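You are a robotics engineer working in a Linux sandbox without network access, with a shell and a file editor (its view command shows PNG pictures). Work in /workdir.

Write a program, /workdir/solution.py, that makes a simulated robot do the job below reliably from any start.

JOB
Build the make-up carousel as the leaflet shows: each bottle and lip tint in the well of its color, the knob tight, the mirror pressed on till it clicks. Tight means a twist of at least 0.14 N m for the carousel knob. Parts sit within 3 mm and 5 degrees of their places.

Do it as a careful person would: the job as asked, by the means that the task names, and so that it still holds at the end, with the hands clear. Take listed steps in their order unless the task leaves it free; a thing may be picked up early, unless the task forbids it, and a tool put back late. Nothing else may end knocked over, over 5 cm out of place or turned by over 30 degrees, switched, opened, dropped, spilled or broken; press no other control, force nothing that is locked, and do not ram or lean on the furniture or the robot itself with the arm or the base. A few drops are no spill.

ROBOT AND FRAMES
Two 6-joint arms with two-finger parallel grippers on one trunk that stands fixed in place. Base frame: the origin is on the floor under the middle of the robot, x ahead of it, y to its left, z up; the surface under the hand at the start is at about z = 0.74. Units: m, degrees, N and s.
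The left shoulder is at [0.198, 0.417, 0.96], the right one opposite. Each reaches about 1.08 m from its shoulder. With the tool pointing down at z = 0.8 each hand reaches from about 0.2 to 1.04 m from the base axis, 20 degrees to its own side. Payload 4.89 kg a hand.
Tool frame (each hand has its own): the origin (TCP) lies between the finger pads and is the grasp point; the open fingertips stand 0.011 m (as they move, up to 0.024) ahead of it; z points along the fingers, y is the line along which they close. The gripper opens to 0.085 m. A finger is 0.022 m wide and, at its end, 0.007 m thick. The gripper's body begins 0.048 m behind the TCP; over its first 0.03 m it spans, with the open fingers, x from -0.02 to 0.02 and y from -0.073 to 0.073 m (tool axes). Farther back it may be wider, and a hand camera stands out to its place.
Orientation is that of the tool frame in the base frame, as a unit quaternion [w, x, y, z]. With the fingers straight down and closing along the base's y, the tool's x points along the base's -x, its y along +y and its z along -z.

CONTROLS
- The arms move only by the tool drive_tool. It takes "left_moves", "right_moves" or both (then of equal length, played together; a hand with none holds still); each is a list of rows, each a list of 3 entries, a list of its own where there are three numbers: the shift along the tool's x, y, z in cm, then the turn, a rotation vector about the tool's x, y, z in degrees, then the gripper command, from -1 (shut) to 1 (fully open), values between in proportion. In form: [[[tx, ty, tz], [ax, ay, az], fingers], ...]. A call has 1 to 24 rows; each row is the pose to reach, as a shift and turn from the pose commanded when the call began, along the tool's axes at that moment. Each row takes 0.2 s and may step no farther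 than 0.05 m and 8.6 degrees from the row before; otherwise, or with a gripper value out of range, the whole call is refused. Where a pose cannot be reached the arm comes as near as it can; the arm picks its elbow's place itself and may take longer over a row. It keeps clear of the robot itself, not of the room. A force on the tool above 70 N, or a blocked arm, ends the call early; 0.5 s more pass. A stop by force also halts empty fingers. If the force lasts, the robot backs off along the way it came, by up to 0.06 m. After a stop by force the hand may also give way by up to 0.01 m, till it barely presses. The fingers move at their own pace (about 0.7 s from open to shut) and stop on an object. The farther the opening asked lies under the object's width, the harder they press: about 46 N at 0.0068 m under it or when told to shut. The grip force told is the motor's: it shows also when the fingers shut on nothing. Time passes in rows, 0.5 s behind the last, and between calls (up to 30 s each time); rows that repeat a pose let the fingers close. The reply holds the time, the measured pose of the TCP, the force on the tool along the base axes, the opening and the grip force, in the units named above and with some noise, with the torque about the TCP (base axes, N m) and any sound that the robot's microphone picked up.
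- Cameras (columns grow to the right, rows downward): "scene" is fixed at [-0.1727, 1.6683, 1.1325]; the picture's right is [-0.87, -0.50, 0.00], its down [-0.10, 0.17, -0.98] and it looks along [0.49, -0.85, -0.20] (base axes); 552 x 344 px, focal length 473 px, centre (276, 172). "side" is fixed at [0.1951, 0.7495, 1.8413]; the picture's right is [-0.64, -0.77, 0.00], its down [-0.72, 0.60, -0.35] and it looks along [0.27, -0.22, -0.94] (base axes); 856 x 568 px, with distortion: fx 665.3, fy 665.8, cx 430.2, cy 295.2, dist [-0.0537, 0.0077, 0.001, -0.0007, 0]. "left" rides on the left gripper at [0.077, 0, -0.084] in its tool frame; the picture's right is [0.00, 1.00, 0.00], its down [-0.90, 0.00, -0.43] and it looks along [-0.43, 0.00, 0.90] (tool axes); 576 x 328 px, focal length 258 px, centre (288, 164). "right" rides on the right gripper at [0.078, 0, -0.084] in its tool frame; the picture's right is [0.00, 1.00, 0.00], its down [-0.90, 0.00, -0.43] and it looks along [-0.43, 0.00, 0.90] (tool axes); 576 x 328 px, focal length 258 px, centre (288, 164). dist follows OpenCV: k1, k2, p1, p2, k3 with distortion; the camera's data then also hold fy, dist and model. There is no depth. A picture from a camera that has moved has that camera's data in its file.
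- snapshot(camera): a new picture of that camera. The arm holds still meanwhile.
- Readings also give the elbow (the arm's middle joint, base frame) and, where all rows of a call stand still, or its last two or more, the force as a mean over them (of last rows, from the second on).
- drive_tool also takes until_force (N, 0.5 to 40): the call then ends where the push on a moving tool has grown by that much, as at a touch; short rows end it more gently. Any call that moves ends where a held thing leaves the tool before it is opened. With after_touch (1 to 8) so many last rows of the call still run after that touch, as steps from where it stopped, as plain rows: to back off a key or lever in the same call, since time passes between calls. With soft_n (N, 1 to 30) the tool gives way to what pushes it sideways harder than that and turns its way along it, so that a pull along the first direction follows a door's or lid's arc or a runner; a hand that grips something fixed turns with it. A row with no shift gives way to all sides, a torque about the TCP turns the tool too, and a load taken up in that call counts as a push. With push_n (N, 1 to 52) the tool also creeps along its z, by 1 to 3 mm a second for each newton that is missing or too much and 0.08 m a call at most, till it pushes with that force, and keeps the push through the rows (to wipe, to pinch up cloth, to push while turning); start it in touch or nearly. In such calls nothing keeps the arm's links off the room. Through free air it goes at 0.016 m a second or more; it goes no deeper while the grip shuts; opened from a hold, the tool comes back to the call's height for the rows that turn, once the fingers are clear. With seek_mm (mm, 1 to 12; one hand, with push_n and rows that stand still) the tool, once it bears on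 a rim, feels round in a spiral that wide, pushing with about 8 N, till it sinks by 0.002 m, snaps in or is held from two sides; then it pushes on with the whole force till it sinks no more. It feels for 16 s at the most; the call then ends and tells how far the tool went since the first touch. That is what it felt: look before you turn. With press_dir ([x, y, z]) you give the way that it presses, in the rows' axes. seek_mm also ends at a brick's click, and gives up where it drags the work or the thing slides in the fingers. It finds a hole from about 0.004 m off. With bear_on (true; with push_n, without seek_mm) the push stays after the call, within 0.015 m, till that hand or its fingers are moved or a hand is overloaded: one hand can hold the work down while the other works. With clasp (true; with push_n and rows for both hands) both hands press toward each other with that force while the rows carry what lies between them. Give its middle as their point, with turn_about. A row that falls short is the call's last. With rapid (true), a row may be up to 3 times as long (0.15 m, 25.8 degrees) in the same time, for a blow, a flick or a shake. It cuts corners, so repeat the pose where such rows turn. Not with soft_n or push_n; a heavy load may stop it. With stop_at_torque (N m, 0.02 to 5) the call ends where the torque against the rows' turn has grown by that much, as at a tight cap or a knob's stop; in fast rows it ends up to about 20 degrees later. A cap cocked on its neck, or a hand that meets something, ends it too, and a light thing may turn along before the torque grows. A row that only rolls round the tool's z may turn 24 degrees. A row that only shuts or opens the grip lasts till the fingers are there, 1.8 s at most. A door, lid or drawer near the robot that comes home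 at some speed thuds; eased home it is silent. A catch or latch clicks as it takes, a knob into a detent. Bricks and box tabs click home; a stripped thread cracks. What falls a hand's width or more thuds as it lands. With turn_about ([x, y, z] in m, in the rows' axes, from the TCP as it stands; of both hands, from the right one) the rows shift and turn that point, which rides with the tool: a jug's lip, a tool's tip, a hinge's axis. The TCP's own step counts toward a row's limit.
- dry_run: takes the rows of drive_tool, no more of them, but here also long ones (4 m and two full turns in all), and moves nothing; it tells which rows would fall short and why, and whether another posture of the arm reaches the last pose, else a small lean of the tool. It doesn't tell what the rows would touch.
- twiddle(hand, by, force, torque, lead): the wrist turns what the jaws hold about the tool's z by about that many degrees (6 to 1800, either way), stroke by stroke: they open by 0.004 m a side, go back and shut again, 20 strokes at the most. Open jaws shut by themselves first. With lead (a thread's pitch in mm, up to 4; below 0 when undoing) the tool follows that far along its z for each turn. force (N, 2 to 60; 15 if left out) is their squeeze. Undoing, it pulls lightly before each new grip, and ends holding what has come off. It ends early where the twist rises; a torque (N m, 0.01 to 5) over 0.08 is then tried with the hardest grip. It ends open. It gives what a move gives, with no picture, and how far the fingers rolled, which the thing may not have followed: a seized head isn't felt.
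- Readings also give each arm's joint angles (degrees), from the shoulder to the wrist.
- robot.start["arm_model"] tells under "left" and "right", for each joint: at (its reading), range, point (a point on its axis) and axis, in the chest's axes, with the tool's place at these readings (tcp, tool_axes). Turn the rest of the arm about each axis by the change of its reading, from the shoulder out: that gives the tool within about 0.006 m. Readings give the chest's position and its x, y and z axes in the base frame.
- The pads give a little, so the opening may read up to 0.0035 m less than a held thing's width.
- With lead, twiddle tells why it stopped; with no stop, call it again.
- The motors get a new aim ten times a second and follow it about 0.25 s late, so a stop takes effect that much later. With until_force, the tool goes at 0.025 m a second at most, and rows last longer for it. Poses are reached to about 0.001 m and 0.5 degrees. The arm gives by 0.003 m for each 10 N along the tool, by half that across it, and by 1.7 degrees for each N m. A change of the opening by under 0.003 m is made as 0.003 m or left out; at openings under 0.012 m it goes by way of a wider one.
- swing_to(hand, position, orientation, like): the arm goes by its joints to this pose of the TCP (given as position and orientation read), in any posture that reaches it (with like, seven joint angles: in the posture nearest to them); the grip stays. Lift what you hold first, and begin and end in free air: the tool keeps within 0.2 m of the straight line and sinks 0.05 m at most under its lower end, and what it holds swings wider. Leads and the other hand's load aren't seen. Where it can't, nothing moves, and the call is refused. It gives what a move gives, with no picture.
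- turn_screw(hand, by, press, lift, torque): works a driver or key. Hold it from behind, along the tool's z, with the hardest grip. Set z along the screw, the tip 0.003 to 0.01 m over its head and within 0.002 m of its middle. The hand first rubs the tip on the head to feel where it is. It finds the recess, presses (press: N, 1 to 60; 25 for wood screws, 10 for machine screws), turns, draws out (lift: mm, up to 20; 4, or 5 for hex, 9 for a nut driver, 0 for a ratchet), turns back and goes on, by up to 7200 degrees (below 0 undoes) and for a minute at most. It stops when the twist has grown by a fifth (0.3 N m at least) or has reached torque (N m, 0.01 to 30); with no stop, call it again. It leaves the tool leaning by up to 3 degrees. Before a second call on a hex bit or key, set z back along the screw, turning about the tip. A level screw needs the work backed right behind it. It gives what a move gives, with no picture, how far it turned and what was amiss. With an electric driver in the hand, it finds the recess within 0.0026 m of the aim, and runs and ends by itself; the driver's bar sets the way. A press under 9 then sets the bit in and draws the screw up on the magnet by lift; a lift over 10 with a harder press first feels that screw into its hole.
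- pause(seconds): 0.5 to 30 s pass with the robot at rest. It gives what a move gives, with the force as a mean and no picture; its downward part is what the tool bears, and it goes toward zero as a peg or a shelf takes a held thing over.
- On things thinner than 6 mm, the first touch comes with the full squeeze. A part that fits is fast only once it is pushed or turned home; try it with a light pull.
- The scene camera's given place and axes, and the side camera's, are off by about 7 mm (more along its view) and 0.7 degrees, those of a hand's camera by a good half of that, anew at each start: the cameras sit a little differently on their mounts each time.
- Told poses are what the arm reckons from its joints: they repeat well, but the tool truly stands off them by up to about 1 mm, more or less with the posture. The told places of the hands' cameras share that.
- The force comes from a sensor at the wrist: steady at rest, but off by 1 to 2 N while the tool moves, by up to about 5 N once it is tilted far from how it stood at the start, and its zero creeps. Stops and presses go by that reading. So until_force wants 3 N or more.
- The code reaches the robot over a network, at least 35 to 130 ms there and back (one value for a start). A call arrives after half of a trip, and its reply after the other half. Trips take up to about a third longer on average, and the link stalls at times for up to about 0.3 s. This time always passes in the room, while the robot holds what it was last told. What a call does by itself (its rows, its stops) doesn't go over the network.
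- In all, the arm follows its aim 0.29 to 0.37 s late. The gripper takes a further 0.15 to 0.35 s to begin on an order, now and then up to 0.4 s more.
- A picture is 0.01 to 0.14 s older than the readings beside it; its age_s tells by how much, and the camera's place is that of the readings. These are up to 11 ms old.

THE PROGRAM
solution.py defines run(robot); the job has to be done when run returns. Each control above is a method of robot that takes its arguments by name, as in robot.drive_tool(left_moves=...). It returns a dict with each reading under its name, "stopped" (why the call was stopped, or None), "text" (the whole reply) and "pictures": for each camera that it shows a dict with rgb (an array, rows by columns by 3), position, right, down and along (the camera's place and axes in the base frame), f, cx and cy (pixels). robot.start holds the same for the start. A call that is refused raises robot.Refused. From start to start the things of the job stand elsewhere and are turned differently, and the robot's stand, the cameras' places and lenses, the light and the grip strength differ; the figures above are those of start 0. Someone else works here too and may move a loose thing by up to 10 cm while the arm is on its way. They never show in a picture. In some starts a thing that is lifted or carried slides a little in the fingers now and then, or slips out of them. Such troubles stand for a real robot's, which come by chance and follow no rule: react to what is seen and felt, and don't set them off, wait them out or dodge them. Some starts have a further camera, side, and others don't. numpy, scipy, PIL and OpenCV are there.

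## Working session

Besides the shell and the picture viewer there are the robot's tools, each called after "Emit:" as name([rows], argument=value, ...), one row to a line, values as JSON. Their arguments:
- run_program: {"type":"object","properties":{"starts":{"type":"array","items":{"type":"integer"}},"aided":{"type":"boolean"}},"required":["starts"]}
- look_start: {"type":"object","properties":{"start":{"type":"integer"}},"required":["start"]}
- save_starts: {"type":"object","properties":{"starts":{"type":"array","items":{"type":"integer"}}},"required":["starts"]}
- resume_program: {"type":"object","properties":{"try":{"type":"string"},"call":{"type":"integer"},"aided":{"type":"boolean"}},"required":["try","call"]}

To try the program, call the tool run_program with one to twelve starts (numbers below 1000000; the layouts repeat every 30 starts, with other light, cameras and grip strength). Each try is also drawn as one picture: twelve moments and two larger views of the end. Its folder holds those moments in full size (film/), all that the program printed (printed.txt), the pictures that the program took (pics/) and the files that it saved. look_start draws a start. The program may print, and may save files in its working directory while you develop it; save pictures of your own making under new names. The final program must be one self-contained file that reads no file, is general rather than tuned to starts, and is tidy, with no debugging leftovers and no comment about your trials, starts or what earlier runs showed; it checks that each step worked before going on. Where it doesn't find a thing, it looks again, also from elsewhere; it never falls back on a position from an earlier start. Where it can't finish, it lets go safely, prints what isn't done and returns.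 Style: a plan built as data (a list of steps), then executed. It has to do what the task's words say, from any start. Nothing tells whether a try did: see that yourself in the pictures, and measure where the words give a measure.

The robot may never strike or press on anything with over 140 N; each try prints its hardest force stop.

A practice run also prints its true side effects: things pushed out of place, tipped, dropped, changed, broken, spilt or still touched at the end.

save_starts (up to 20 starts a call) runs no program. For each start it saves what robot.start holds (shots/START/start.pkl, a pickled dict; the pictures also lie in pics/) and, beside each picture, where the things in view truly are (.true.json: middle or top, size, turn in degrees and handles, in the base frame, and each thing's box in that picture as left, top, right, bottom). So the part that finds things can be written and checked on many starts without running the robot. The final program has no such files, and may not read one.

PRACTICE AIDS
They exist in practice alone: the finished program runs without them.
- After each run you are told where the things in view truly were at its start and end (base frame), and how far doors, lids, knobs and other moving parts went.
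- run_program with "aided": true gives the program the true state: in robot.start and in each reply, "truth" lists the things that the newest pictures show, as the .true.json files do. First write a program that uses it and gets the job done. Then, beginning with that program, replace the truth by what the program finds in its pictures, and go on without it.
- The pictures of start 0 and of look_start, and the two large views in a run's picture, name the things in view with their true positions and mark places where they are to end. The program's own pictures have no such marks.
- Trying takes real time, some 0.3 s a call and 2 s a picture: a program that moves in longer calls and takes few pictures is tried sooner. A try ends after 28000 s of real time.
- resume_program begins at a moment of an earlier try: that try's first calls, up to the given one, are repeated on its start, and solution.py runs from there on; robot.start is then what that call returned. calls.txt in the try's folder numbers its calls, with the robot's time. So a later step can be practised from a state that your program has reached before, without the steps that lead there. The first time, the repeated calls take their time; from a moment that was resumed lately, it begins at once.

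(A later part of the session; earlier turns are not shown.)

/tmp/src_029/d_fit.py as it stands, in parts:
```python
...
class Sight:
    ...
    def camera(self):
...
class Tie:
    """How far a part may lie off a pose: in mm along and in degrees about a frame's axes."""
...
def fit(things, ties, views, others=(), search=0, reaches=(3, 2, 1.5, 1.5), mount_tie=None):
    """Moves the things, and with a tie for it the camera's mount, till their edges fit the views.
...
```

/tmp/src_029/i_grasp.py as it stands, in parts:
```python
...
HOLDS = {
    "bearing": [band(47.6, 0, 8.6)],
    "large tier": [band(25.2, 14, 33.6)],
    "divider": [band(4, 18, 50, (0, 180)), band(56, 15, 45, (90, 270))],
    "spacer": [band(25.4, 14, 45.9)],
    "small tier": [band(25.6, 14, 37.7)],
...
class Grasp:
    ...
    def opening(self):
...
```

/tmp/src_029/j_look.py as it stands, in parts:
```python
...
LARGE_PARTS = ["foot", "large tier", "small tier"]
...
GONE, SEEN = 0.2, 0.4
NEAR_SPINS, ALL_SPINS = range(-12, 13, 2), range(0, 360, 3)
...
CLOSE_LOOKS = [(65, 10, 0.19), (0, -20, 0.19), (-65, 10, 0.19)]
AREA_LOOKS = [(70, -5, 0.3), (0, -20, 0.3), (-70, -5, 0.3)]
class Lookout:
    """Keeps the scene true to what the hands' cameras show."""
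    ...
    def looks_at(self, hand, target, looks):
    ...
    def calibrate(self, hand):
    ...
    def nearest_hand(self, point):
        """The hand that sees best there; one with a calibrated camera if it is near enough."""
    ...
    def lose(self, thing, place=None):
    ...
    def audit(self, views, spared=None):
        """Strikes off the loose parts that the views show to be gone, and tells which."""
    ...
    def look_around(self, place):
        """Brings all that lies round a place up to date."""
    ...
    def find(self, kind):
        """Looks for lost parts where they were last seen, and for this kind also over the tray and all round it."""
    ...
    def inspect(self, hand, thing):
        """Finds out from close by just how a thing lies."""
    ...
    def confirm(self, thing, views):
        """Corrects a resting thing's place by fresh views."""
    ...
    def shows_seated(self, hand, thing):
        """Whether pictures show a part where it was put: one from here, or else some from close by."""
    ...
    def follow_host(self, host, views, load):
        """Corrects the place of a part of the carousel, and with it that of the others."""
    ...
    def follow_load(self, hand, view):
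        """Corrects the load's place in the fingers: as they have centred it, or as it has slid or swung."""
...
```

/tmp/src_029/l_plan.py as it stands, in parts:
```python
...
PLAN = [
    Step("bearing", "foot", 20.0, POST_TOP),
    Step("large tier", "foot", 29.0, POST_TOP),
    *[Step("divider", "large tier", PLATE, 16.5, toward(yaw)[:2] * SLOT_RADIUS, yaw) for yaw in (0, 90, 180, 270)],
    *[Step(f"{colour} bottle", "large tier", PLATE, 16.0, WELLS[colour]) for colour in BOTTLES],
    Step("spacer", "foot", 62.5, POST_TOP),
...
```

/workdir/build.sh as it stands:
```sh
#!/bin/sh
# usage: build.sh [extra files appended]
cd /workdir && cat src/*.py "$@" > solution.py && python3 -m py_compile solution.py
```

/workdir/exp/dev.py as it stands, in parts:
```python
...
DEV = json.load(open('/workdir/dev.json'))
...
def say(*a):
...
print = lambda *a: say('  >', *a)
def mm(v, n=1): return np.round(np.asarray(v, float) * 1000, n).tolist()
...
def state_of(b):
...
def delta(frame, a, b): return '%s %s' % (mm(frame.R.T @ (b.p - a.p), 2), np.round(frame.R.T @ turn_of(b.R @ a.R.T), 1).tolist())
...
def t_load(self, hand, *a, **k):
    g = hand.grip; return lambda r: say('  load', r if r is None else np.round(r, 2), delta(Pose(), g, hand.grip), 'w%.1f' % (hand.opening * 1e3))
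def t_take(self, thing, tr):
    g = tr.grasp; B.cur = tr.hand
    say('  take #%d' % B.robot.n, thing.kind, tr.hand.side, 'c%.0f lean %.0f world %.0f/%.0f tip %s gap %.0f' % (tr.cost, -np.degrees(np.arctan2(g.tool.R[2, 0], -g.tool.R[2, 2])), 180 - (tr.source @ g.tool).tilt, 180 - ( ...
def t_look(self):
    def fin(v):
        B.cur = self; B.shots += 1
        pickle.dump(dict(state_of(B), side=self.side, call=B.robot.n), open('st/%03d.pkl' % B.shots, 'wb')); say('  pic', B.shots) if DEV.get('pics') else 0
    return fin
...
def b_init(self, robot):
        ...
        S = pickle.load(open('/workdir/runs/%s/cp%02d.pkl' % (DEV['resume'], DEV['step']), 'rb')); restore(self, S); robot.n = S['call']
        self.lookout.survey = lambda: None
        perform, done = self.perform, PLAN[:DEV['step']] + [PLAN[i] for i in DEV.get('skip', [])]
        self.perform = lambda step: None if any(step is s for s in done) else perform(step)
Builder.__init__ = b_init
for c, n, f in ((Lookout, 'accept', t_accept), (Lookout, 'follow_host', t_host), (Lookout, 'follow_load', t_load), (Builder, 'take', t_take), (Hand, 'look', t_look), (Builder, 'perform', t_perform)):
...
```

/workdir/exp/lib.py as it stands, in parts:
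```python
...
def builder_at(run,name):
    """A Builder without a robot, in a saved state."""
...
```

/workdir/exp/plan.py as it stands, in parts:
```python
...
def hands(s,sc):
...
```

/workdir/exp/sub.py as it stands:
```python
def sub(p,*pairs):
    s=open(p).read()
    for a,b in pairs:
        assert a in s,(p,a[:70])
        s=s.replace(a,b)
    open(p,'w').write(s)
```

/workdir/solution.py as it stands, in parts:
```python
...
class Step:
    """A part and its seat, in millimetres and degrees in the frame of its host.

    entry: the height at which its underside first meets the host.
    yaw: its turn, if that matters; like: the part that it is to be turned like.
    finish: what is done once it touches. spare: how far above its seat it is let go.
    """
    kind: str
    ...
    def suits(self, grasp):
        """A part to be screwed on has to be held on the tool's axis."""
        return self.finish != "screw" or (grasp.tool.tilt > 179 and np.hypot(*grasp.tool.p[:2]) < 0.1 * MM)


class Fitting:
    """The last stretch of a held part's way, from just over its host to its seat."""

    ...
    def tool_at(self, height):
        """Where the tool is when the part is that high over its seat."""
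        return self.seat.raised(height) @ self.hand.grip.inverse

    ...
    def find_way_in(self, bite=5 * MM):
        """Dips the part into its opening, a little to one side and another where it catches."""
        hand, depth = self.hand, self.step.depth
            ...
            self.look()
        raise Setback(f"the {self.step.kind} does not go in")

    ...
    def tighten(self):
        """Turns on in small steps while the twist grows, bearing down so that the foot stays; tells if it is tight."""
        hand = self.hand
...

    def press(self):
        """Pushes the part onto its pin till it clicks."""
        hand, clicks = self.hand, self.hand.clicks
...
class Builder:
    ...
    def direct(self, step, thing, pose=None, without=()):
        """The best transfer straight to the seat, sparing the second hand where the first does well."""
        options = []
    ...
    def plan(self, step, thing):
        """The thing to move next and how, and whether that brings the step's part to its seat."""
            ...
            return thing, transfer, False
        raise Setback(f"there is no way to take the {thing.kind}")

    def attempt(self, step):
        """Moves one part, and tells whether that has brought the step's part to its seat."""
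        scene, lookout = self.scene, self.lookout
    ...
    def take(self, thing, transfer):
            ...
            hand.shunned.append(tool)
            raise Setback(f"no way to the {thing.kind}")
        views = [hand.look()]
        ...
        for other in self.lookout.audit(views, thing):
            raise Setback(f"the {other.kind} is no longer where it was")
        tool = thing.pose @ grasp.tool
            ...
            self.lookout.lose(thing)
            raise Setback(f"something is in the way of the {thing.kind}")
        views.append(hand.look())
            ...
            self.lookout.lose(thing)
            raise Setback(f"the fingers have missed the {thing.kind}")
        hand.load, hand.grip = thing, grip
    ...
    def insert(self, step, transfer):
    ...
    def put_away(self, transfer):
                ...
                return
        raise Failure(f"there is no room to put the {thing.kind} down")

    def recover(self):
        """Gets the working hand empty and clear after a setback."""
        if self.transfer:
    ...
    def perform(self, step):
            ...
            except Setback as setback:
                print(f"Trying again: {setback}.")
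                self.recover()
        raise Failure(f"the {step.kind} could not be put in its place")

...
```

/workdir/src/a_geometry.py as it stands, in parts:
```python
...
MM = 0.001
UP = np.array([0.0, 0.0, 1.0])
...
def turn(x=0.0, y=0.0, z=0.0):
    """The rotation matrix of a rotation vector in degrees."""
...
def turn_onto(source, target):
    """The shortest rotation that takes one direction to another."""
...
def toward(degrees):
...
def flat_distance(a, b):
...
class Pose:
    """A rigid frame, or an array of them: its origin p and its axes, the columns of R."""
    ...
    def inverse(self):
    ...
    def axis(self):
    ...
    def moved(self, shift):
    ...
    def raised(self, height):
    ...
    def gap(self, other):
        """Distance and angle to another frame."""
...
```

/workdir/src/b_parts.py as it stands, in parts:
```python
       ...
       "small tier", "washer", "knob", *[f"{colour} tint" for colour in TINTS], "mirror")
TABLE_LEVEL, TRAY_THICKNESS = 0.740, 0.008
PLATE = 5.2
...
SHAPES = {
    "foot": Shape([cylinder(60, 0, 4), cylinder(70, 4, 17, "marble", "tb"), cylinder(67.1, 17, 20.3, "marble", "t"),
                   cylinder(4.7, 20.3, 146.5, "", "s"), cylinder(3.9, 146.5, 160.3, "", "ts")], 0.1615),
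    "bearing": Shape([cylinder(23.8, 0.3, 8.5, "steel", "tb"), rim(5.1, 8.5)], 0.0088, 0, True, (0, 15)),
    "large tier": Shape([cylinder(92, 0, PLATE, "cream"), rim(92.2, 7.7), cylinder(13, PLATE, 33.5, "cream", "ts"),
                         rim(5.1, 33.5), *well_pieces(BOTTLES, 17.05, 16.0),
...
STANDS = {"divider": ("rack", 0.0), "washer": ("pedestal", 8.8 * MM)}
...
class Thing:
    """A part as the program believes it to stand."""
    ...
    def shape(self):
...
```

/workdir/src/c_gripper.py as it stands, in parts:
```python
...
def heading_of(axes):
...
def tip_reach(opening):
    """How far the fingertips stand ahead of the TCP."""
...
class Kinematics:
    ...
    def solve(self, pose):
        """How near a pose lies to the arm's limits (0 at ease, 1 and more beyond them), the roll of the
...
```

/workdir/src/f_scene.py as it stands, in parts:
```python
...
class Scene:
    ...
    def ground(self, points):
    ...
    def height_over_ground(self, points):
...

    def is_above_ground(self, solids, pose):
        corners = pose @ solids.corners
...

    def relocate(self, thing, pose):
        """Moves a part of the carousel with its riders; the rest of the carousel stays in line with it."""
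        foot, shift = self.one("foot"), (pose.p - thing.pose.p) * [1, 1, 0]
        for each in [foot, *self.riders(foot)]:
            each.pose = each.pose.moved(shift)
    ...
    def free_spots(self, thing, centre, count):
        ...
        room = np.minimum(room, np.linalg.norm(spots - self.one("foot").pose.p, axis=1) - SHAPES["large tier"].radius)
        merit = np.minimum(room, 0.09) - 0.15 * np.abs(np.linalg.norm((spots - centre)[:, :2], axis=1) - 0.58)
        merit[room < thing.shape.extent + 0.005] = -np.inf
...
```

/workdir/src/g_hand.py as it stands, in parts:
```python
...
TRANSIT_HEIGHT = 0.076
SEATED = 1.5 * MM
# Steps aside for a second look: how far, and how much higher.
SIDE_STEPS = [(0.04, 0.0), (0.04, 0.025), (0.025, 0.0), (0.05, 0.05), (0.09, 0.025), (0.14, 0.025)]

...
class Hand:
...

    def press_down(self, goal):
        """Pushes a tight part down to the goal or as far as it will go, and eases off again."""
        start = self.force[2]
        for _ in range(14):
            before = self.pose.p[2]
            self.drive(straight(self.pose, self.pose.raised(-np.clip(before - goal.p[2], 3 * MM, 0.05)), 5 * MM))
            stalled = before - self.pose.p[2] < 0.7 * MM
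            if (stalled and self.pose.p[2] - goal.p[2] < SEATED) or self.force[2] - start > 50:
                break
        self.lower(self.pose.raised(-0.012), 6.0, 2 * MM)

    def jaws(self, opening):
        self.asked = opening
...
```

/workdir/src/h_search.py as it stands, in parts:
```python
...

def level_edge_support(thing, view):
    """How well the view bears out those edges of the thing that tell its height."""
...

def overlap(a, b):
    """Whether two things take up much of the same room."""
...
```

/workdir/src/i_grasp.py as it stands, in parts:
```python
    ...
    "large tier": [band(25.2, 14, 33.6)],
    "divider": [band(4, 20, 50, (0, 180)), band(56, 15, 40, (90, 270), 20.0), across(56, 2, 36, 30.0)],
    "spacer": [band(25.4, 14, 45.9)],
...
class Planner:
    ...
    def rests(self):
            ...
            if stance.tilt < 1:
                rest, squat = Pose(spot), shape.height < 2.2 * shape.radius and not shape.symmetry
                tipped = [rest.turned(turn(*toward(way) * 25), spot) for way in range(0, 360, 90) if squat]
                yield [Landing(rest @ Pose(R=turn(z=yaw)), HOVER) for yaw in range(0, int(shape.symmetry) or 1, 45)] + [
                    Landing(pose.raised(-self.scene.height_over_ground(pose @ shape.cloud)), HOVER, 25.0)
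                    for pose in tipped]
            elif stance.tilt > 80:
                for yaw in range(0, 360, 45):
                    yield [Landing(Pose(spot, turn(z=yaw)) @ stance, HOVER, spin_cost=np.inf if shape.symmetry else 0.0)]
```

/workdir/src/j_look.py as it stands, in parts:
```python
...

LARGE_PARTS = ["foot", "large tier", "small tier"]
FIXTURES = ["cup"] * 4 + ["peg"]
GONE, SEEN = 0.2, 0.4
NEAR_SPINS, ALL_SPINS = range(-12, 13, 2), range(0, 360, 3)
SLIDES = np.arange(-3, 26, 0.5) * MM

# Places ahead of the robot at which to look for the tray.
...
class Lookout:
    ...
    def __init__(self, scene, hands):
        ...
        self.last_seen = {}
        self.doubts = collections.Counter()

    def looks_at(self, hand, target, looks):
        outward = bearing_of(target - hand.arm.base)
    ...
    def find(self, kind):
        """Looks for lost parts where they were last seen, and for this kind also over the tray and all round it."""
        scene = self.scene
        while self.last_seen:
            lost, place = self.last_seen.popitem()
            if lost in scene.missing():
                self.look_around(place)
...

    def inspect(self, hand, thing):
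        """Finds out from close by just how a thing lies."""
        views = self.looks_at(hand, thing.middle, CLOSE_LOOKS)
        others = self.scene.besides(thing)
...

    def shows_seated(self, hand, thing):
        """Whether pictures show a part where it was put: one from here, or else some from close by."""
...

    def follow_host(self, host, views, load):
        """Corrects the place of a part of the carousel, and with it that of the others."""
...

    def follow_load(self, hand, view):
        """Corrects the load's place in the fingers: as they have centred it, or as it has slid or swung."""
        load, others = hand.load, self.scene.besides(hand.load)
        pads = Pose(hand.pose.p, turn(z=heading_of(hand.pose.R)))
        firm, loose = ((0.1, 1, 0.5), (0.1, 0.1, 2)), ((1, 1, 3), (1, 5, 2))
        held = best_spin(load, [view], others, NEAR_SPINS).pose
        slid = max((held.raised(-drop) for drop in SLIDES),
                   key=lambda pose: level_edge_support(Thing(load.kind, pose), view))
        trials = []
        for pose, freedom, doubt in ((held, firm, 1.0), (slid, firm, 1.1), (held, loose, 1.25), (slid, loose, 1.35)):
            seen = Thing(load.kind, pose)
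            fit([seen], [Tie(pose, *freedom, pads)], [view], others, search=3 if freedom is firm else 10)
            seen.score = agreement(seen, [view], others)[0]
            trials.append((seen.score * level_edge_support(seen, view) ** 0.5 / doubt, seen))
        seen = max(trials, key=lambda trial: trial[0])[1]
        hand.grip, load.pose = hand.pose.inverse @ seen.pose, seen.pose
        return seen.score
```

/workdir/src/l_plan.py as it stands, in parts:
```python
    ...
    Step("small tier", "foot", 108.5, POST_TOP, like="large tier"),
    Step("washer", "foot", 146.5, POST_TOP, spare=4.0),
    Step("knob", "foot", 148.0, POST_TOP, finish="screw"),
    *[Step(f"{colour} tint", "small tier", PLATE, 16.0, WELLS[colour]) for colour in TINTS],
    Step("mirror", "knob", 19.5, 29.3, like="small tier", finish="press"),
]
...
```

```bash
cd /workdir; cat > src/k_work.py <<'EOF'
# ---------------------------------------------------------------------------
# Taking parts and putting them in their places
# ---------------------------------------------------------------------------

TOUCH, LIGHT_TOUCH = 5.0, 3.5
CREEP = 1 * MM
LOOK_HEIGHT = 0.03
TOLERANCE = 3 * MM
ATTEMPTS = 10
STROKES, TIGHT = 20, 0.21
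DIPS = [np.zeros(3)] * 2 + [toward(137.5 * k) * 0.45 * k ** 0.5 * MM for k in range(1, 14)]


@dataclass(frozen=True)
class Step:
    """A part and its seat, in millimetres and degrees in the frame of its host.

    entry: the height at which its underside first meets the host; bite: how far it then goes in freely.
    yaw: its turn, if that matters; like: the part that it is to be turned like.
    finish: what is done once it is in. spare: how far above its seat it is let go.
    """
    kind: str
    host: str
    height: float
    entry: float
    at: tuple = (0.0, 0.0)
    yaw: float = None
    like: str = None
    finish: str = "sink"
    bite: float = 5.0
    spare: float = 0.0

    def seat(self, scene):
        host = scene.one(self.host).pose
        axes = scene.one(self.like).pose.R if self.like else host.R @ turn(z=self.yaw or 0.0)
        return Pose(host @ (np.append(self.at, self.height) * MM), axes)

    @property
    def depth(self):
        return (self.entry - self.height) * MM

    def landings(self, scene):
        seat, rise = self.seat(scene).raised(self.spare * MM), self.depth + LOOK_HEIGHT
        if self.like and SHAPES[self.kind].symmetry == 180:
            return [Landing(seat @ Pose(R=turn(z=yaw)), rise, 40.0 * (yaw > 0)) for yaw in range(0, 180, 45)]
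        return [Landing(seat, rise, spin_cost=40.0 * bool(self.like))]

    def suits(self, grasp):
        """A part to be screwed on has to be held on the tool's axis."""
        return self.finish != "screw" or (grasp.tool.axis[2] < -0.999 and np.hypot(*grasp.tool.p[:2]) < 0.1 * MM)


class Fitting:
    """The last stretch of a held part's way, from just over its host to its seat."""

    def __init__(self, step, transfer, lookout):
        self.step, self.transfer, self.lookout, self.scene = step, transfer, lookout, lookout.scene
        self.hand, self.thing = transfer.hand, transfer.hand.load
        self.spin = step.seat(self.scene).inverse @ transfer.goal.raised(-step.spare * MM)
        self.marks = [self.scene.top_deck()] + [self.scene.one("knob")] * (step.host == "knob") if step.host == "knob" else [self.scene.top_deck()]
        self.views = []

    @property
    def seat(self):
        return self.step.seat(self.scene) @ self.spin

    def tool_at(self, height):
        """Where the tool is when the part is that high over its seat."""
        return self.seat.raised(height) @ self.hand.grip.inverse

    @property
    def height(self):
        return self.hand.pose.p[2] - self.tool_at(0.0).p[2]

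    @property
    def hover(self):
        return self.tool_at(self.step.depth + LOOK_HEIGHT)

    def arrive(self):
        if not self.hand.travel(self.hover, then=[self.tool_at(0.0)]):
            self.hand.shunned.append(self.tool_at(0.0))
            raise Setback(f"no way to the {self.step.host}")

    def withdraw(self):
        hand = self.hand
        hand.drive(straight(hand.pose, hand.pose.raised(max(0.0, self.hover.p[2] - hand.pose.p[2])), 0.02))

    def look(self):
        """Brings the load and the carousel up to date, and tells how well the carousel was seen."""
        self.views.append(self.hand.look())
        self.lookout.follow_load(self.hand, self.views[-1])
        return max([self.lookout.follow_host(mark, self.views, self.thing) for mark in self.marks])

    def line_up(self):
        hand = self.hand
        if self.step.host in ("foot", "knob"):
            self.views += hand.look_from_both_sides(self.marks[0])
            hand.move(self.hover)
        if self.look() < SEEN and self.lookout.doubt_carousel():
            raise Setback("the carousel is no longer where it was")
        if hand.pose.gap(self.hover)[0] > 8 * MM:
            self.arrive()
            self.look()
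        if hand.lower(self.tool_at(self.step.depth + 4 * MM), TOUCH) > SEATED:
            self.gauge()
        self.look()

    def gauge(self):
        """Feels how low the part hangs in the fingers by setting it on the rim beside its opening."""
        hand, depth = self.hand, self.step.depth
        aside = toward(heading_of(hand.pose.R) + 90) * 4.5 * MM
        self.withdraw()
        hand.move(self.hover.moved(aside))
        if hand.lower(self.tool_at(depth - 6 * MM).moved(aside), LIGHT_TOUCH, 2 * CREEP) > SEATED:
            print("gauge", mm(depth - self.height))
            hand.grip = hand.pose.inverse @ self.thing.pose.raised(depth - self.height)
        hand.move(hand.pose.raised(depth + 6 * MM - self.height))

    def find_way_in(self):
        """Dips the part into its opening, a little to one side and another where it catches."""
        hand, depth, bite = self.hand, self.step.depth, self.step.bite * MM
        for count, offset in enumerate(DIPS):
            hand.move(self.tool_at(depth + 2.5 * MM).moved(offset))
            if not bite or hand.lower(self.tool_at(depth - bite).moved(offset), LIGHT_TOUCH, CREEP) < bite / 2:
                return
            print("caught", mm(self.height - depth))
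            if abs(self.height - depth) > 2.5 * MM or count % 5 == 2:
                self.gauge()
            else:
                hand.move(hand.pose.raised(5 * MM))
            self.views = []
            self.look()
        raise Setback(f"the {self.step.kind} does not go in")

    def sink(self):
        """Lowers the part to its seat, and presses it there if it stops short."""
        hand, spare = self.hand, self.step.spare * MM
        goal = hand.pose.raised(spare - self.height)
        if self.height > spare + 8 * MM:
            hand.lower(goal.raised(4 * MM), TOUCH)
        hand.lower(goal.raised(0.0 if spare else -5 * MM), LIGHT_TOUCH, CREEP)
        print(self.step.kind, "touch", mm(self.height))
        if self.height > spare + SEATED:
            hand.press_down(goal)
            print(self.step.kind, "pressed", mm(self.height))
        return True

    def screw(self):
        """Runs the knob down its thread stroke by stroke and tightens it."""
        hand = self.hand
        hand.lower(self.tool_at(SEATED), 3.0, CREEP)
        hand.load = None
        for _ in range(STROKES):
            if hand.roll_left < 60:
                hand.regrip(self.transfer.release)
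            pace = ROW_ROLL if self.height > 4 * MM else 15.0
            print("stroke", mm(self.height), hand.roll_left, hand.twist)
            if hand.roll(hand.roll_left, pace, push_n=3, stop_at_torque=0.08)["stopped"] and self.tighten():
                return True
        return False

    def tighten(self):
        """Turns on in small steps while the twist grows, bearing down so that the foot stays; tells if it is tight."""
        hand = self.hand
        idle = hand.regrip(self.transfer.release)
        for count in range(16):
            hand.roll(3.0, 3.0, push_n=15)
            twist = hand.twist - idle
            print("twist", hand.twist, idle)
            if twist > TIGHT or twist < 0.01 * (count - 2):
                break
        hand.drive([hand.pose] * 4, push_n=1)
        return twist > TIGHT

    def press(self):
        """Pushes the part onto its pin till it clicks."""
        hand, clicks = self.hand, self.hand.clicks
        hand.look()
        hand.lower(self.tool_at(-3 * MM), 3.5, CREEP)
        for _ in range(14):
            print("press", mm(self.height), hand.force.tolist(), hand.clicks - clicks)
            if hand.force[2] > 50 or hand.clicks > clicks or self.height < -4 * MM:
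                break
            hand.drive([hand.pose.raised(-2 * MM)])
        hand.look()
        hand.lower(hand.pose.raised(-0.012), 6.0, 2 * MM)
        return hand.clicks > clicks

    def take_again(self, height):
        """Takes a new hold of the part where it has stayed, that high over its seat."""
        hand = self.hand
        hand.grip = self.transfer.grasp.tool.inverse
        self.arrive()
        hand.lower(self.tool_at(height), TOUCH)
        hand.jaws(0.0)
        hand.load = self.thing

    def carry_out(self, *actions):
        """Does these and then the step's finish, lets go, and tells whether the finish was felt to work."""
        hand, done = self.hand, False
        try:
            for action in actions:
                action()
            done = getattr(self, self.step.finish)()
        except Setback:
            if not hand.is_empty:
                self.withdraw()
                raise
        hand.load = None
        hand.jaws(self.transfer.release)
        self.withdraw()
        return done

    def complete(self):
        """Puts the part in and makes sure by pictures that it sits; one that has stayed high is sent home again."""
        thing, lookout = self.thing, self.lookout
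        self.arrive()
        done = self.carry_out(self.line_up, self.find_way_in)
        for tries_left in (2, 1, 0):
            left_at = thing.pose
            thing.host, thing.pose = self.scene.one(self.step.host), self.seat
            seen = lookout.find_on_seat(self.hand, thing, left_at)
            height = seen.pose.p[2] - self.seat.p[2]
            if seen.score < SEEN or flat_distance(seen.pose.p, self.seat.p) > TOLERANCE:
                return lookout.find_off_seat(thing, seen, done)
            if done and height < (SEATED if tries_left else TOLERANCE):
                return None
            if tries_left:
                done = self.carry_out(functools.partial(self.take_again, height))
        raise Failure(f"the {thing.kind} does not go home")


class Builder:
    def __init__(self, robot):
        self.robot, self.scene = robot, Scene()
        self.hands = left, right = [Hand(robot, side, self.scene) for side in ("left", "right")]
        left.partner, right.partner = right, left
        self.lookout = Lookout(self.scene, self.hands)
        self.transfer = None

    def direct(self, step, thing, without=()):
        """The best transfer straight to the seat, sparing the second hand where the first does well."""
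        options = []
        for hand in self.hands:
            if not options or options[0].cost > 60:
                options += filter(None, [Planner(hand, thing, without).transfer(step.landings(self.scene), step.suits)])
        return min(options, key=lambda option: option.cost + 15 * (not option.hand.camera.calibrated), default=None)

    def detours(self, thing):
        """Transfers to free spots on the tray."""
        for hand in self.hands:
            planner = Planner(hand, thing)
            yield from itertools.islice(filter(None, map(planner.transfer, planner.rests())), 4)

    def ways_on(self, step, thing):
        """Moves that may help where a thing cannot go straight to its seat, the surest first."""
        detours, seat = [], step.seat(self.scene)
        for transfer in self.detours(thing):
            detours.append((thing, transfer))
            if self.direct(step, Thing(thing.kind, self.scene.at_rest(transfer.goal)), [thing]):
                yield detours[-1]
        neighbours = sorted((other for other in self.scene.loose() if other is not thing and other.kind not in UNMOVED),
                            key=lambda other: min(flat_distance(other.middle, thing.middle),
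                                                  flat_distance(other.middle, seat.p) - 0.07))[:3]
        for count, other in enumerate(neighbours):
            if self.direct(step, thing, neighbours[:count + 1]):
                yield from ((other, transfer) for transfer in self.detours(other))
        yield from detours
        yield from ((other, transfer) for other in neighbours for transfer in self.detours(other))

    def attempt(self, step):
        """Moves one part, and tells whether that has brought the step's part to its seat."""
        scene, lookout = self.scene, self.lookout
        lookout.find(step.kind)
        thing = min(scene.loose(step.kind),
                    key=lambda each: (each.pose.tilt > 2, flat_distance(each.pose.p, self.hands[0].arm.base)))
        if thing.pose.tilt > 2 or thing.kind in ("bearing", "knob"):
            lookout.inspect(thing)
        transfer = self.direct(step, thing)
        if transfer:
            self.take(thing, transfer)
            Fitting(step, transfer, lookout).complete()
            return True
        for thing, transfer in self.ways_on(step, thing):
            self.take(thing, transfer)
            if not self.set_down(transfer.goal):
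                raise Setback(f"no way to set the {thing.kind} down")
            return False
        raise Failure(f"there is no way to take the {thing.kind}")

    def take(self, thing, transfer):
        hand, grasp, lookout = transfer.hand, transfer.grasp, self.lookout
        lookout.calibrate(hand)
        self.transfer, thing.pose, hand.asked = transfer, transfer.source, transfer.opening
        tool = thing.pose @ grasp.tool
        if not hand.travel(tool.raised(HOVER), then=[tool]):
            hand.shunned.append(tool)
            raise Setback(f"no way to the {thing.kind}")
        views = [hand.look()]
        lookout.confirm(thing, views)
        views += hand.look_from_both_sides(thing)
        lookout.confirm(thing, views)
        for other in lookout.audit(views, thing):
            raise Setback(f"the {other.kind} is no longer where it was")
        tool = thing.pose @ grasp.tool
        hand.move(tool.raised(HOVER))
        if hand.lower(tool.raised(2 * MM), TOUCH + 2) > 2 * MM:
            hand.shunned.append(tool)
            lookout.lose(thing)
            raise Setback(f"something is in the way of the {thing.kind}")
        views.append(hand.look())
        lookout.confirm(thing, views)
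        transfer.source = thing.pose
        is_flat = (thing.pose @ thing.shape.cloud)[:, 2].max() < self.scene.ground(thing.middle) + 6 * MM
        hand.move((thing.pose @ grasp.tool).raised(-MM * is_flat))
        off = (thing.pose @ grasp.tool).inverse @ hand.pose.p
        hand.jaws(0.0)
        if abs(hand.opening + 0.5 * MM - grasp.width) > 2.5 * MM:
            lookout.lose(thing)
            raise Setback(f"the fingers have missed the {thing.kind}")
        hand.load, hand.grip = thing, Pose(-off * [1, 0, 1]) @ grasp.tool.inverse
        hand.move(hand.pose.raised(0.025), step=0.01)
        lookout.follow_load(hand, hand.look())

    def let_go(self, rise):
        hand = self.transfer.hand
        hand.load = None
        hand.jaws(max(hand.asked, self.transfer.release))
        hand.drive(straight(hand.pose, hand.pose.raised(rise), 0.02))

    def set_down(self, pose):
        """Leaves the load in that pose on what bears it there, if there is a way."""
        hand = self.transfer.hand
        thing, tool = hand.load, pose @ hand.grip.inverse
        if not hand.travel(tool.raised(0.04), then=[tool]):
            hand.shunned.append(tool)
            return False
        hand.lower(tool.raised(4 * MM), TOUCH)
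        hand.lower(tool.raised(-5 * MM), 3.0, CREEP)
        self.let_go(HOVER)
        thing.pose = self.scene.at_rest(pose)
        return True

    def put_back(self):
        """Lays the load where it was taken from, or else in the same way on a free spot of the tray."""
        hand, source = self.transfer.hand, self.transfer.source
        thing, planner = hand.load, Planner(hand, hand.load)
        spots = itertools.product(self.scene.free_spots(thing, hand.arm.base, 6), range(0, 360, 45))
        others = (Pose(spot, turn(z=yaw) @ source.R) for spot, yaw in spots)
        for pose in [source, *(pose.raised(-self.scene.height_over_ground(pose @ thing.shape.cloud)) for pose in others)]:
            tool = pose @ hand.grip.inverse
            if (hand.can_take(tool)
                    and planner.room_cost(tool, self.transfer.grasp.width, self.transfer.opening, HOVER) < np.inf):
                self.transfer.release = self.transfer.opening
                if self.set_down(pose):
                    return self.lookout.lose(thing)
        raise Failure(f"there is no room to put the {thing.kind} down")

    def recover(self):
        """Gets the working hand empty and clear after a setback."""
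        if self.transfer:
            hand = self.transfer.hand
            for _ in range(3):
                with contextlib.suppress(Setback):
                    if hand.load and not hand.is_empty:
                        self.put_back()
            if hand.load and not hand.is_empty:
                raise Failure(f"the {hand.load.kind} cannot be put down")
            if hand.load:
                self.lookout.lose(hand.load)
            self.let_go(0.03)
            self.transfer = None

    def clear_hands(self):
        with contextlib.suppress(Setback, Failure):
            self.recover()
            for hand in self.hands:
                hand.park()

    def perform(self, step):
        for hand in self.hands:
            hand.shunned.clear()
        for _ in range(ATTEMPTS):
            try:
                done = self.attempt(step)
                self.transfer = None
                if done:
                    return
            except Setback as setback:
                print(f"Trying again: {setback}.")
                self.recover()
        raise Failure(f"the {step.kind} could not be put in its place")


EOF
cat > /tmp/e3.py <<'EOF'
import sys; sys.path.insert(0,'/workdir/exp')
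from sub import sub
sub('src/k_work.py',
('''self.marks = [self.scene.top_deck()] + [self.scene.one("knob")] * (step.host == "knob") if step.host == "knob" else [self.scene.top_deck()]''',
'''self.marks = [self.scene.top_deck()] + ([self.scene.one("knob")] if step.host == "knob" else [])'''),
('ATTEMPTS = 10\n','ATTEMPTS = 10\nUNMOVED = ("foot", *STANDS)\n'))
sub('src/i_grasp.py',
('''                rest, squat = Pose(spot), shape.height < 2.2 * shape.radius and not shape.symmetry
                tipped = [rest.turned(turn(*toward(way) * 25), spot) for way in range(0, 360, 90) if squat]
                yield [Landing(rest @ Pose(R=turn(z=yaw)), HOVER) for yaw in range(0, int(shape.symmetry) or 1, 45)] + [
                    Landing(pose.raised(-self.scene.height_over_ground(pose @ shape.cloud)), HOVER, 25.0)
                    for pose in tipped]
            elif stance.tilt > 80:
                for yaw in range(0, 360, 45):
                    yield [Landing(Pose(spot, turn(z=yaw)) @ stance, HOVER, spin_cost=np.inf if shape.symmetry else 0.0)]
''','''                yaws = range(0, 180, 45) if shape.symmetry == 180 else [0]
                rights_itself = shape.height < 2.2 * shape.radius and not shape.symmetry
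                tipped = [Pose(spot, turn(*toward(way) * 25)) for way in range(0, 360, 90) if rights_itself]
                yield ([Landing(Pose(spot, turn(z=yaw)), HOVER) for yaw in yaws]
                       + [Landing(self.scene.on_ground(shape, pose), HOVER, 25.0) for pose in tipped])
            elif stance.tilt > 80:
                for yaw in range(0, 360, 45):
                    yield [Landing(Pose(spot, turn(z=yaw)) @ stance, HOVER)]


'''))
sub('src/k_work.py',
('''        others = (Pose(spot, turn(z=yaw) @ source.R) for spot, yaw in spots)
        for pose in [source, *(pose.raised(-self.scene.height_over_ground(pose @ thing.shape.cloud)) for pose in others)]:''',
'''        for pose in [source] + [self.scene.on_ground(thing.shape, Pose(spot, turn(z=yaw) @ source.R))
                                for spot, yaw in spots]:'''))
sub('src/f_scene.py',
('''    def is_above_ground(''','''    def on_ground(self, shape, pose):
        return pose.raised(-self.height_over_ground(pose @ shape.cloud))

    def at_rest(self, pose):
        """How a part that is let go in this pose comes to stand: one that is tipped a little rights itself."""
        if 2 < pose.tilt < 45:
            return Pose([*pose.p[:2], self.level], turn_onto(pose.axis, UP) @ pose.R)
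        return pose

    def is_above_ground('''),
('''    def relocate(''','''    def carousel(self):
        return [self.one("foot"), *self.riders(self.one("foot"))]

    def top_deck(self):
        """The highest large part of the carousel as far as it is built."""
        return max((part for part in self.carousel() if part.kind in LARGE_PARTS), key=lambda part: part.pose.p[2])

    def relocate('''),
('''        foot, shift = self.one("foot"), (pose.p - thing.pose.p) * [1, 1, 0]
        for each in [foot, *self.riders(foot)]:''','''        shift = (pose.p - thing.pose.p) * [1, 1, 0]
        for each in self.carousel():'''),
('np.minimum(room, 0.09) - 0.15','np.minimum(room, 0.13) - 0.2'))
sub('src/b_parts.py',('TABLE_LEVEL, TRAY','LARGE_PARTS = ["foot", "large tier", "small tier"]\nTABLE_LEVEL, TRAY'))
s=open('src/j_look.py').read()
s=s.replace('LARGE_PARTS = ["foot", "large tier", "small tier"]\n','').replace('SLIDES = np.arange(-3, 26, 0.5) * MM\n','')
i,j=s.index('    def shows_seated('),s.index('    def follow_host(')
s=s[:i]+'''    def find_on_seat(self, hand, thing, left_at):
        """A part as pictures show it after it was let go: from here, and in doubt from close by."""
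        others = self.scene.besides(thing)
        seen = best_of(thing.kind, [thing.pose], [hand.look(), *hand.look_from_both_sides(thing)], others)
        print("seated", thing.kind, round(seen.score, 2), mm(seen.pose.p - thing.pose.p), mm(seen.pose.p - self.scene.one("foot").pose.p)[2])
        if seen.score < FOUND or thing.pose.gap(seen.pose)[0] > SEATED:
            views = self.looks_at(hand, (thing.middle + left_at @ thing.shape.middle) / 2, CLOSE_LOOKS)
            seen = best_of(thing.kind, [thing.pose, Pose(left_at.p, thing.pose.R)], views, others)
            print("seated2", thing.kind, round(seen.score, 2), mm(seen.pose.p - thing.pose.p), mm(seen.pose.p - self.scene.one("foot").pose.p)[2])
        return seen

    def find_off_seat(self, thing, seen, was_felt_home):
        """Looks for a part that does not show on its seat; one that was felt there and is nowhere else counts as seated."""
        if seen.score > SEEN:
            thing.host, thing.pose = None, seen.pose
        else:
            self.lose(thing)
            self.look_around(self.last_seen.pop(thing.kind))
            if was_felt_home and thing.kind in self.scene.missing():
                self.scene.things.append(thing)
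                return
        raise Setback(f"the {thing.kind} is not on its seat")

    def doubt_carousel(self):
        """Has the carousel looked for before the next attempt, unless it has twice turned out to be in its place."""
        self.carousel_in_doubt = self.doubts["foot"] < 2
        return self.carousel_in_doubt

    def find_carousel(self):
        scene, deck = self.scene, self.scene.top_deck()
        hand = self.nearest_hand(deck.pose.p)
        views, others = self.looks_at(hand, deck.pose.p, AREA_LOOKS), scene.besides(*scene.carousel())
        turned = [Thing(deck.kind, deck.pose @ Pose(R=turn(z=spin))) for spin in range(0, int(deck.shape.symmetry) or 1, 10)]
        seen = max((shifted(each, views, others, shift_grid(120, 4, [0])) for each in turned), key=by_score)
        seen = best_of(deck.kind, [seen.pose], views, others)
        self.doubts["foot"] += deck.pose.gap(seen.pose)[0] < 0.01
        if seen.score < SEEN:
            raise Setback("the carousel is nowhere to be seen")
        scene.relocate(deck, seen.pose)
        self.carousel_in_doubt = False

'''+s[j:]
i=s.index('    def follow_load(')
s=s[:i]+'''    def follow_load(self, hand, view):
        """Corrects the load's place in the fingers: as they have centred it, or as it has swung."""
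        load, others = hand.load, self.scene.besides(hand.load)
        pads = Pose(hand.pose.p, turn(z=heading_of(hand.pose.R)))
        firm, loose = ((0.1, 1, 0.2), (0.1, 0.1, 2)), ((1, 1, 0.2), (1, 5, 2))
        held, trials = best_spin(load, [view], others, NEAR_SPINS).pose, []
        for freedom, doubt in ((firm, 1.0), (loose, 1.3)):
            seen = Thing(load.kind, held)
            fit([seen], [Tie(held, *freedom, pads)], [view], others, search=3 if freedom is firm else 10)
            seen.score = agreement(seen, [view], others)[0]
            trials.append((seen.score / doubt, seen))
        seen = max(trials, key=lambda trial: trial[0])[1]
        hand.grip, load.pose = hand.pose.inverse @ seen.pose, seen.pose
        return seen.score


'''
s=s.replace('''        self.doubts = collections.Counter()
''','''        self.doubts = collections.Counter()
        self.carousel_in_doubt = False
''').replace('''        scene = self.scene
        while self.last_seen:''','''        scene = self.scene
        if self.carousel_in_doubt:
            self.find_carousel()
        while self.last_seen:''').replace('''    def inspect(self, hand, thing):
        """Finds out from close by just how a thing lies."""
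''','''    def inspect(self, thing):
        """Finds out from close by just how a thing lies."""
        hand = self.nearest_hand(thing.middle)
        self.calibrate(hand)
''')
open('src/j_look.py','w').write(s)
s=open('src/g_hand.py').read()
i,j=s.index('    def press_down('),s.index('    def jaws(')
s=s[:i]+'''    def press_down(self, goal):
        """Pushes a tight part down to the goal or as far as it will go, and eases off again."""
        start = self.force[2]
        for _ in range(14):
            left = self.pose.p[2] - goal.p[2]
            if left < -SEATED or self.force[2] - start > FIRM_PUSH:
                break
            self.drive(straight(self.pose, self.pose.raised(-np.clip(left, 2 * MM, 0.02)), 5 * MM))
        self.lower(self.pose.raised(-0.012), 6.0, 2 * MM)

'''+s[j:]
s=s.replace('SEATED = 1.5 * MM\n','SEATED = 1.5 * MM\nFIRM_PUSH = 38.0\n')
open('src/g_hand.py','w').write(s)
s=open('src/h_search.py').read()
i,j=s.index('def level_edge_support('),s.index('def overlap(')
open('/tmp/level_edge.py','w').write(s[i:j])
open('src/h_search.py','w').write(s[:i]+s[j:])
sub('src/l_plan.py',('spare=4.0','spare=6.5'),('finish="screw"','finish="screw", bite=3.4'),('finish="press"','finish="press", bite=0.0'))
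EOF
python /tmp/e3.py; awk '/^CP 0 /,/^CP 1 /' runs/029_start3/log.txt | cut -c1-130 | grep "#" | head -30
```

```text
  take #63 bearing left c48 lean 38 world 38/38 tip [7.0, 2.0, 8.0] gap 6
    #72 drive {'until_force': 7.0} z=776.1 F=[0.1, 0.7, 0.1] w=59.2 | 
    #88 drive {'until_force': 5.0} z=937.8 F=[-0.9, -0.1, -0.5] w=45.5 | 
    #91 drive {'until_force': 3.5} z=929.0 F=[-0.2, -0.1, -0.5] w=45.5 | 
    #92 drive {'until_force': 5.0} z=921.8 F=[-0.2, -0.4, 0.1] w=45.1 | stopped in row 4: TOUCH
    #93 drive {'until_force': 3.5} z=921.7 F=[-0.5, -0.2, 0.4] w=45.1 | stopped in row 3: TOUCH
    #94 drive {} z=882.1 F=[-2.1, -2.9, 25.8] w=44.4 | 
    #95 drive {} z=831.7 F=[-2.1, -3.1, 26.5] w=44.4 | 
    #96 drive {} z=793.0 F=[-0.7, -2.2, 25.8] w=44.4 | 
    #97 drive {} z=792.1 F=[1.7, -2.2, 29.9] w=44.4 | 
    #98 drive {} z=791.9 F=[0.2, -1.7, 38.6] w=44.4 | 
    #99 drive {'until_force': 6.0} z=791.8 F=[4.7, -2.8, 2.8] w=44.4 | stopped in row 3: TOUCH
```

```bash
cd /workdir; cat > /tmp/e4.py <<'EOF'
import sys; sys.path.insert(0,'/workdir/exp')
from sub import sub
sub('src/g_hand.py',
('''            left = self.pose.p[2] - goal.p[2]
            if left < -SEATED or self.force[2] - start > FIRM_PUSH:
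                break
            self.drive(straight(self.pose, self.pose.raised(-np.clip(left, 2 * MM, 0.02)), 5 * MM))
''','''            way, force = self.pose.p[2] - goal.p[2] + 2 * MM, FIRM_PUSH - (self.force[2] - start)
            if way < 0.5 * MM or force < 3:
                break
            rows = straight(self.pose, self.pose.raised(-np.clip(way, 2 * MM, 0.04)), 2 * MM)
            if self.drive(rows, until_force=min(force, 40.0))["stopped"]:
                return
'''),('FIRM_PUSH = 38.0','FIRM_PUSH = 40.0'))
sub('exp/dev.py',
("tip_reach(g.width)), 0), g.gap * 1e3))","tip_reach(g.width)), 0), (tr.opening - g.width) * 500))"),
("pickle.dump(dict(state_of(B), side=self.side, call=B.robot.n), open('st/%03d.pkl' % B.shots, 'wb'))","pickle.dump(dict(state_of(B), side=self.side, call=B.robot.n, truth=B.robot.truth), open('st/%03d.pkl' % B.shots, 'wb'))"),
("""        self.lookout.survey = lambda: None
        perform, done = self.perform, PLAN[:DEV['step']] + [PLAN[i] for i in DEV.get('skip', [])]
        self.perform = lambda step: None if any(step is s for s in done) else perform(step)
""","""        self.lookout.survey = lambda: None
    perform, done = self.perform, PLAN[:DEV.get('step', 0)] + [PLAN[i] for i in DEV.get('skip', [])]
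    self.perform = lambda step: None if any(step is s for s in done) else perform(step)
"""),
("""    g = hand.grip; return lambda r: say('  load', r if r is None else np.round(r, 2), delta(Pose(), g, hand.grip), 'w%.1f' % (hand.opening * 1e3))""",
"""    g = hand.grip; return lambda r: say('  load p%d' % B.shots, np.round(r, 2), delta(Pose(), g, hand.grip), 'w%.1f' % (hand.opening * 1e3), true_error(hand.load))
NAMES = {'carousel foot': 'foot', 'turntable bearing': 'bearing', 'large carousel tier': 'large tier', 'carousel divider': 'divider', 'carousel spacer': 'spacer', 'small carousel tier': 'small tier'}
def kind_of(n): return NAMES.get(n) or n.split()[0] + (' bottle' if 'lacquer' in n else ' tint' if 'tint' in n else '')
def true_error(thing):
    T = B.robot.truth; T = T['things'] if isinstance(T, dict) else T or []
    T = [t for t in T if kind_of(t['name']) == thing.kind]
    if not T: return ''
    t = min(T, key=lambda t: np.linalg.norm(t['centre'] - thing.middle))
    return 'TRUE %s t%.0f/%.0f' % (mm(t['centre'] - thing.middle, 0), t['tilt'], thing.pose.tilt)"""))
EOF
python /tmp/e4.py; cat > exp/plan.py <<'EOF'
# planner timing on saved states: plan.py run cp step [topple kinds]
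from lib import *
def show(tr):
    g=tr.grasp
    return '%s c%.0f/%.0f world %.0f/%.0f tip %s gaps %.0f/%.0f goal t%.0f'%(tr.hand.side,tr.cost,g.cost,np.degrees(np.arccos(np.clip(-(tr.source@g.tool).axis[2],-1,1))),np.degrees(np.arccos(np.clip(-(tr.goal@g.tool).axis[2],-1,1))),mm(g.tool@(UP*tip_reach(g.width)),0),(tr.opening-g.width)*500,(tr.release-g.width)*500,tr.goal.tilt)
def simulate(b,step,log):
    for k in range(5):
        t0=time.time(); th=min(b.scene.loose(step.kind),key=lambda e:(e.pose.tilt<2 if k else 0,flat_distance(e.pose.p,b.hands[0].arm.base)))
        if getattr(b,'first',None) and b.first.kind==step.kind and b.first.host is None: th=b.first
        tr=b.direct(step,th)
        if tr:
            log.append((tr.cost,time.time()-t0,'%s t%.0f: %s %.1fs'%(th.kind,th.pose.tilt,show(tr),time.time()-t0))); th.pose=tr.goal.raised(-step.spare*MM); th.host=b.scene.one(step.host); return True
        for o,tr in b.ways_on(step,th):
            log.append((999,time.time()-t0,'STAGE %s t%.0f: %s %.1fs'%(o.kind,o.pose.tilt,show(tr),time.time()-t0))); o.pose=b.scene.at_rest(tr.goal); break
        else:
            log.append((999,time.time()-t0,'NONE %s t%.0f %.1fs'%(th.kind,th.pose.tilt,time.time()-t0))); break
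    th.pose=step.seat(b.scene); th.host=b.scene.one(step.host); return False
if __name__=='__main__':
    for run in sys.argv[1].split(','):
        b=builder_at(run,'cp00'); log=[]; t0=time.time()
        for step in PLAN:
            if b.scene.loose(step.kind): simulate(b,step,log)
        print(run,'%.0fs'%(time.time()-t0)); print('\n'.join(' '+l for c,t,l in log if c>=float(sys.argv[2]) or t>8))
EOF
cd exp; export OMP_NUM_THREADS=1 OPENBLAS_NUM_THREADS=1; python plan.py 029_start2 0
```

```text
029_start2 12s
 bearing t0: left c42/19 world 38/37 tip [3.0, 6.0, 8.0] gaps 6/6 goal t0 0.5s
 large tier t0: left c15/5 world 38/38 tip [-3.0, 6.0, 19.0] gaps 6/6 goal t0 1.2s
 divider t0: left c3/0 world 8/7 tip [0.0, -0.0, 23.0] gaps 6/6 goal t0 0.5s
 divider t0: left c11/0 world 7/8 tip [0.0, 0.0, 20.0] gaps 6/6 goal t0 0.3s
 divider t0: left c9/0 world 7/8 tip [0.0, -0.0, 20.0] gaps 6/6 goal t0 0.1s
 divider t0: left c44/32 world 30/30 tip [-0.0, -4.0, 30.0] gaps 6/6 goal t0 0.4s
 red bottle t0: left c1/0 world 8/8 tip [-0.0, 0.0, 35.0] gaps 6/6 goal t0 0.6s
 teal bottle t0: left c2/0 world 8/8 tip [-0.0, 0.0, 35.0] gaps 6/6 goal t0 0.4s
 yellow bottle t0: left c0/0 world 0/0 tip [0.0, -0.0, 35.0] gaps 6/6 goal t0 0.5s
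 blue bottle t0: left c1/0 world 8/8 tip [-0.0, 0.0, 35.0] gaps 6/6 goal t0 0.4s
 spacer t0: left c7/0 world 23/23 tip [0.0, 0.0, 14.0] gaps 6/6 goal t0 1.4s
 small tier t0: left c4/2 world 8/8 tip [0.0, 0.0, 14.0] gaps 6/6 goal t0 0.4s
 washer t0: left c12/2 world 0/0 tip [0.0, -0.0, -3.0] gaps 6/6 goal t0 1.7s
 knob t0: left c16/9 world 0/0 tip [-0.0, 0.0, 3.0] gaps 6/6 goal t0 0.2s
 pink tint t0: left c1/0 world 0/0 tip [0.0, -0.0, 30.0] gaps 6/6 goal t0 0.9s
 orange tint t0: left c2/0 world 8/8 tip [-0.0, -0.0, 30.0] gaps 6/6 goal t0 0.7s
 purple tint t0: left c2/0 world 8/8 tip [-0.0, -0.0, 40.0] gaps 6/6 goal t0 0.7s
 brown tint t0: left c0/0 world 0/0 tip [-0.0, -0.0, 30.0] gaps 6/6 goal t0 0.7s
 mirror t106: left c23/3 world 39/68 tip [0.0, -0.0, 33.0] gaps 6/6 goal t0 0.1s
```

```bash
cd /workdir/exp; export OMP_NUM_THREADS=1 OPENBLAS_NUM_THREADS=1; cat > /tmp/t.py <<'EOF'
import sys; sys.path.insert(0,'/workdir/exp')
from plan import *
b=builder_at('029_start2','cp00'); log=[]
for step in PLAN[:5]: simulate(b,step,log)
step=PLAN[5]; th=b.scene.loose('divider')[0]; P=Planner(b.hands[0],th); hold=HOLDS['divider'][0]; G=grasps_of(hold)
l=step.landings(b.scene)[0]; A=Access(P,hold,l.pose,l.rise,np.ones(len(G),bool)); S=P.sources[0][1]
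print(len(G),np.isfinite(A.costs).sum(0),np.isfinite(S.costs).sum(0))
for i in np.argwhere(np.isfinite(A.costs)): A.settle(*i)
for i in np.argwhere(np.isfinite(S.costs)): S.settle(*i)
print(np.isfinite(A.costs).sum(0),np.isfinite(S.costs).sum(0))
tot=A.costs.min(1)+S.costs.min(1)+[g.cost for g in G]
for i in np.argsort(tot)[:4]: print(tot[i],A.costs[i],S.costs[i],G[i].cost,G[i].tool.tilt,mm(G[i].tool.p))
i=[k for k,g in enumerate(G) if g.tool.tilt>179.9][0]
print(b.hands[0].arm.solve(A.tools[i])[:2])
EOF
python /tmp/t.py
```

```text
1651 [380 364] [1 1]
[364 300] [1 1]
76.76032095751245 [        inf 21.40457518] [38.40966237         inf] 16.94608340413441 134.9999999998854 [-16.9, 0.0, 36.9]
86.28530331911588 [31.20567141         inf] [       inf 38.1335485] 16.94608340413441 134.9999999998854 [16.9, 0.0, 36.9]
inf [inf inf] [inf inf] 14.355848116263932 45.00000000011462 [-13.4, 0.0, 36.6]
inf [inf inf] [inf inf] 22.777209180174314 45.00000000011462 [-10.2, 0.0, 6.8]
(array([0.60580227, 0.        ]), array([158.1450568, -21.8549432]))
```

```bash
cd /workdir/exp; export OMP_NUM_THREADS=1 OPENBLAS_NUM_THREADS=1; cat >> /tmp/t.py <<'EOF'
T=S.tools[i]; print(S.arm_cost(T),S.ground_cost(T),S.skyline_cost(T),b.hands[0].arm.solve(T)[:2], th.pose.p, th.pose.tilt)
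core=T@gripper_core(0.010); bad=core[...,2]<=S.skyline[S.cells(core)]; print(mm(gripper_core(0.010)[bad[0]][:5]), mm(S.skyline[S.cells(core)][bad][:5]))
print([(t.kind,mm(th.pose.inverse@t.pose.p,0)) for t in b.scene.things if flat_distance(t.pose.p,th.pose.p)<0.12])
EOF
python /tmp/t.py | tail -4
```

```text
(array([0.60580227, 0.        ]), array([158.1450568, -21.8549432]))
[inf inf] [0. 0.] [0. 0.] (array([1.56, 1.56]), array([-87.0843196,  92.9156804])) [ 0.58581595 -0.35199996  0.74750908] 0.007800930559356961
[] []
[('rack', [-1.0, -108.0, -0.0]), ('divider', [0.0, 0.0, 0.0]), ('rack', [-0.0, -0.0, 0.0]), ('rack', [-0.0, -36.0, -0.0]), ('rack', [-1.0, -72.0, -0.0])]
```

```bash
cd /workdir; python - <<'EOF'
import sys; sys.path.insert(0,'/workdir/exp')
from sub import sub
sub('src/k_work.py',('options[0].cost > 60','options[0].cost > 25'))
sub('src/i_grasp.py',('(90, 270), 20.0), across(56, 2, 36, 30.0)','(90, 270), 35.0), across(56, 2, 36, 45.0)'))
EOF
echo '{"text":200,"skip":[2,3,4,6,7,8,14,15,16]}' > dev.json; ./build.sh exp/dev.py; python -m pyflakes solution.py 2>&1 | head; python -c "import solution"
```

```text
python3.13: No module named pyflakes
```

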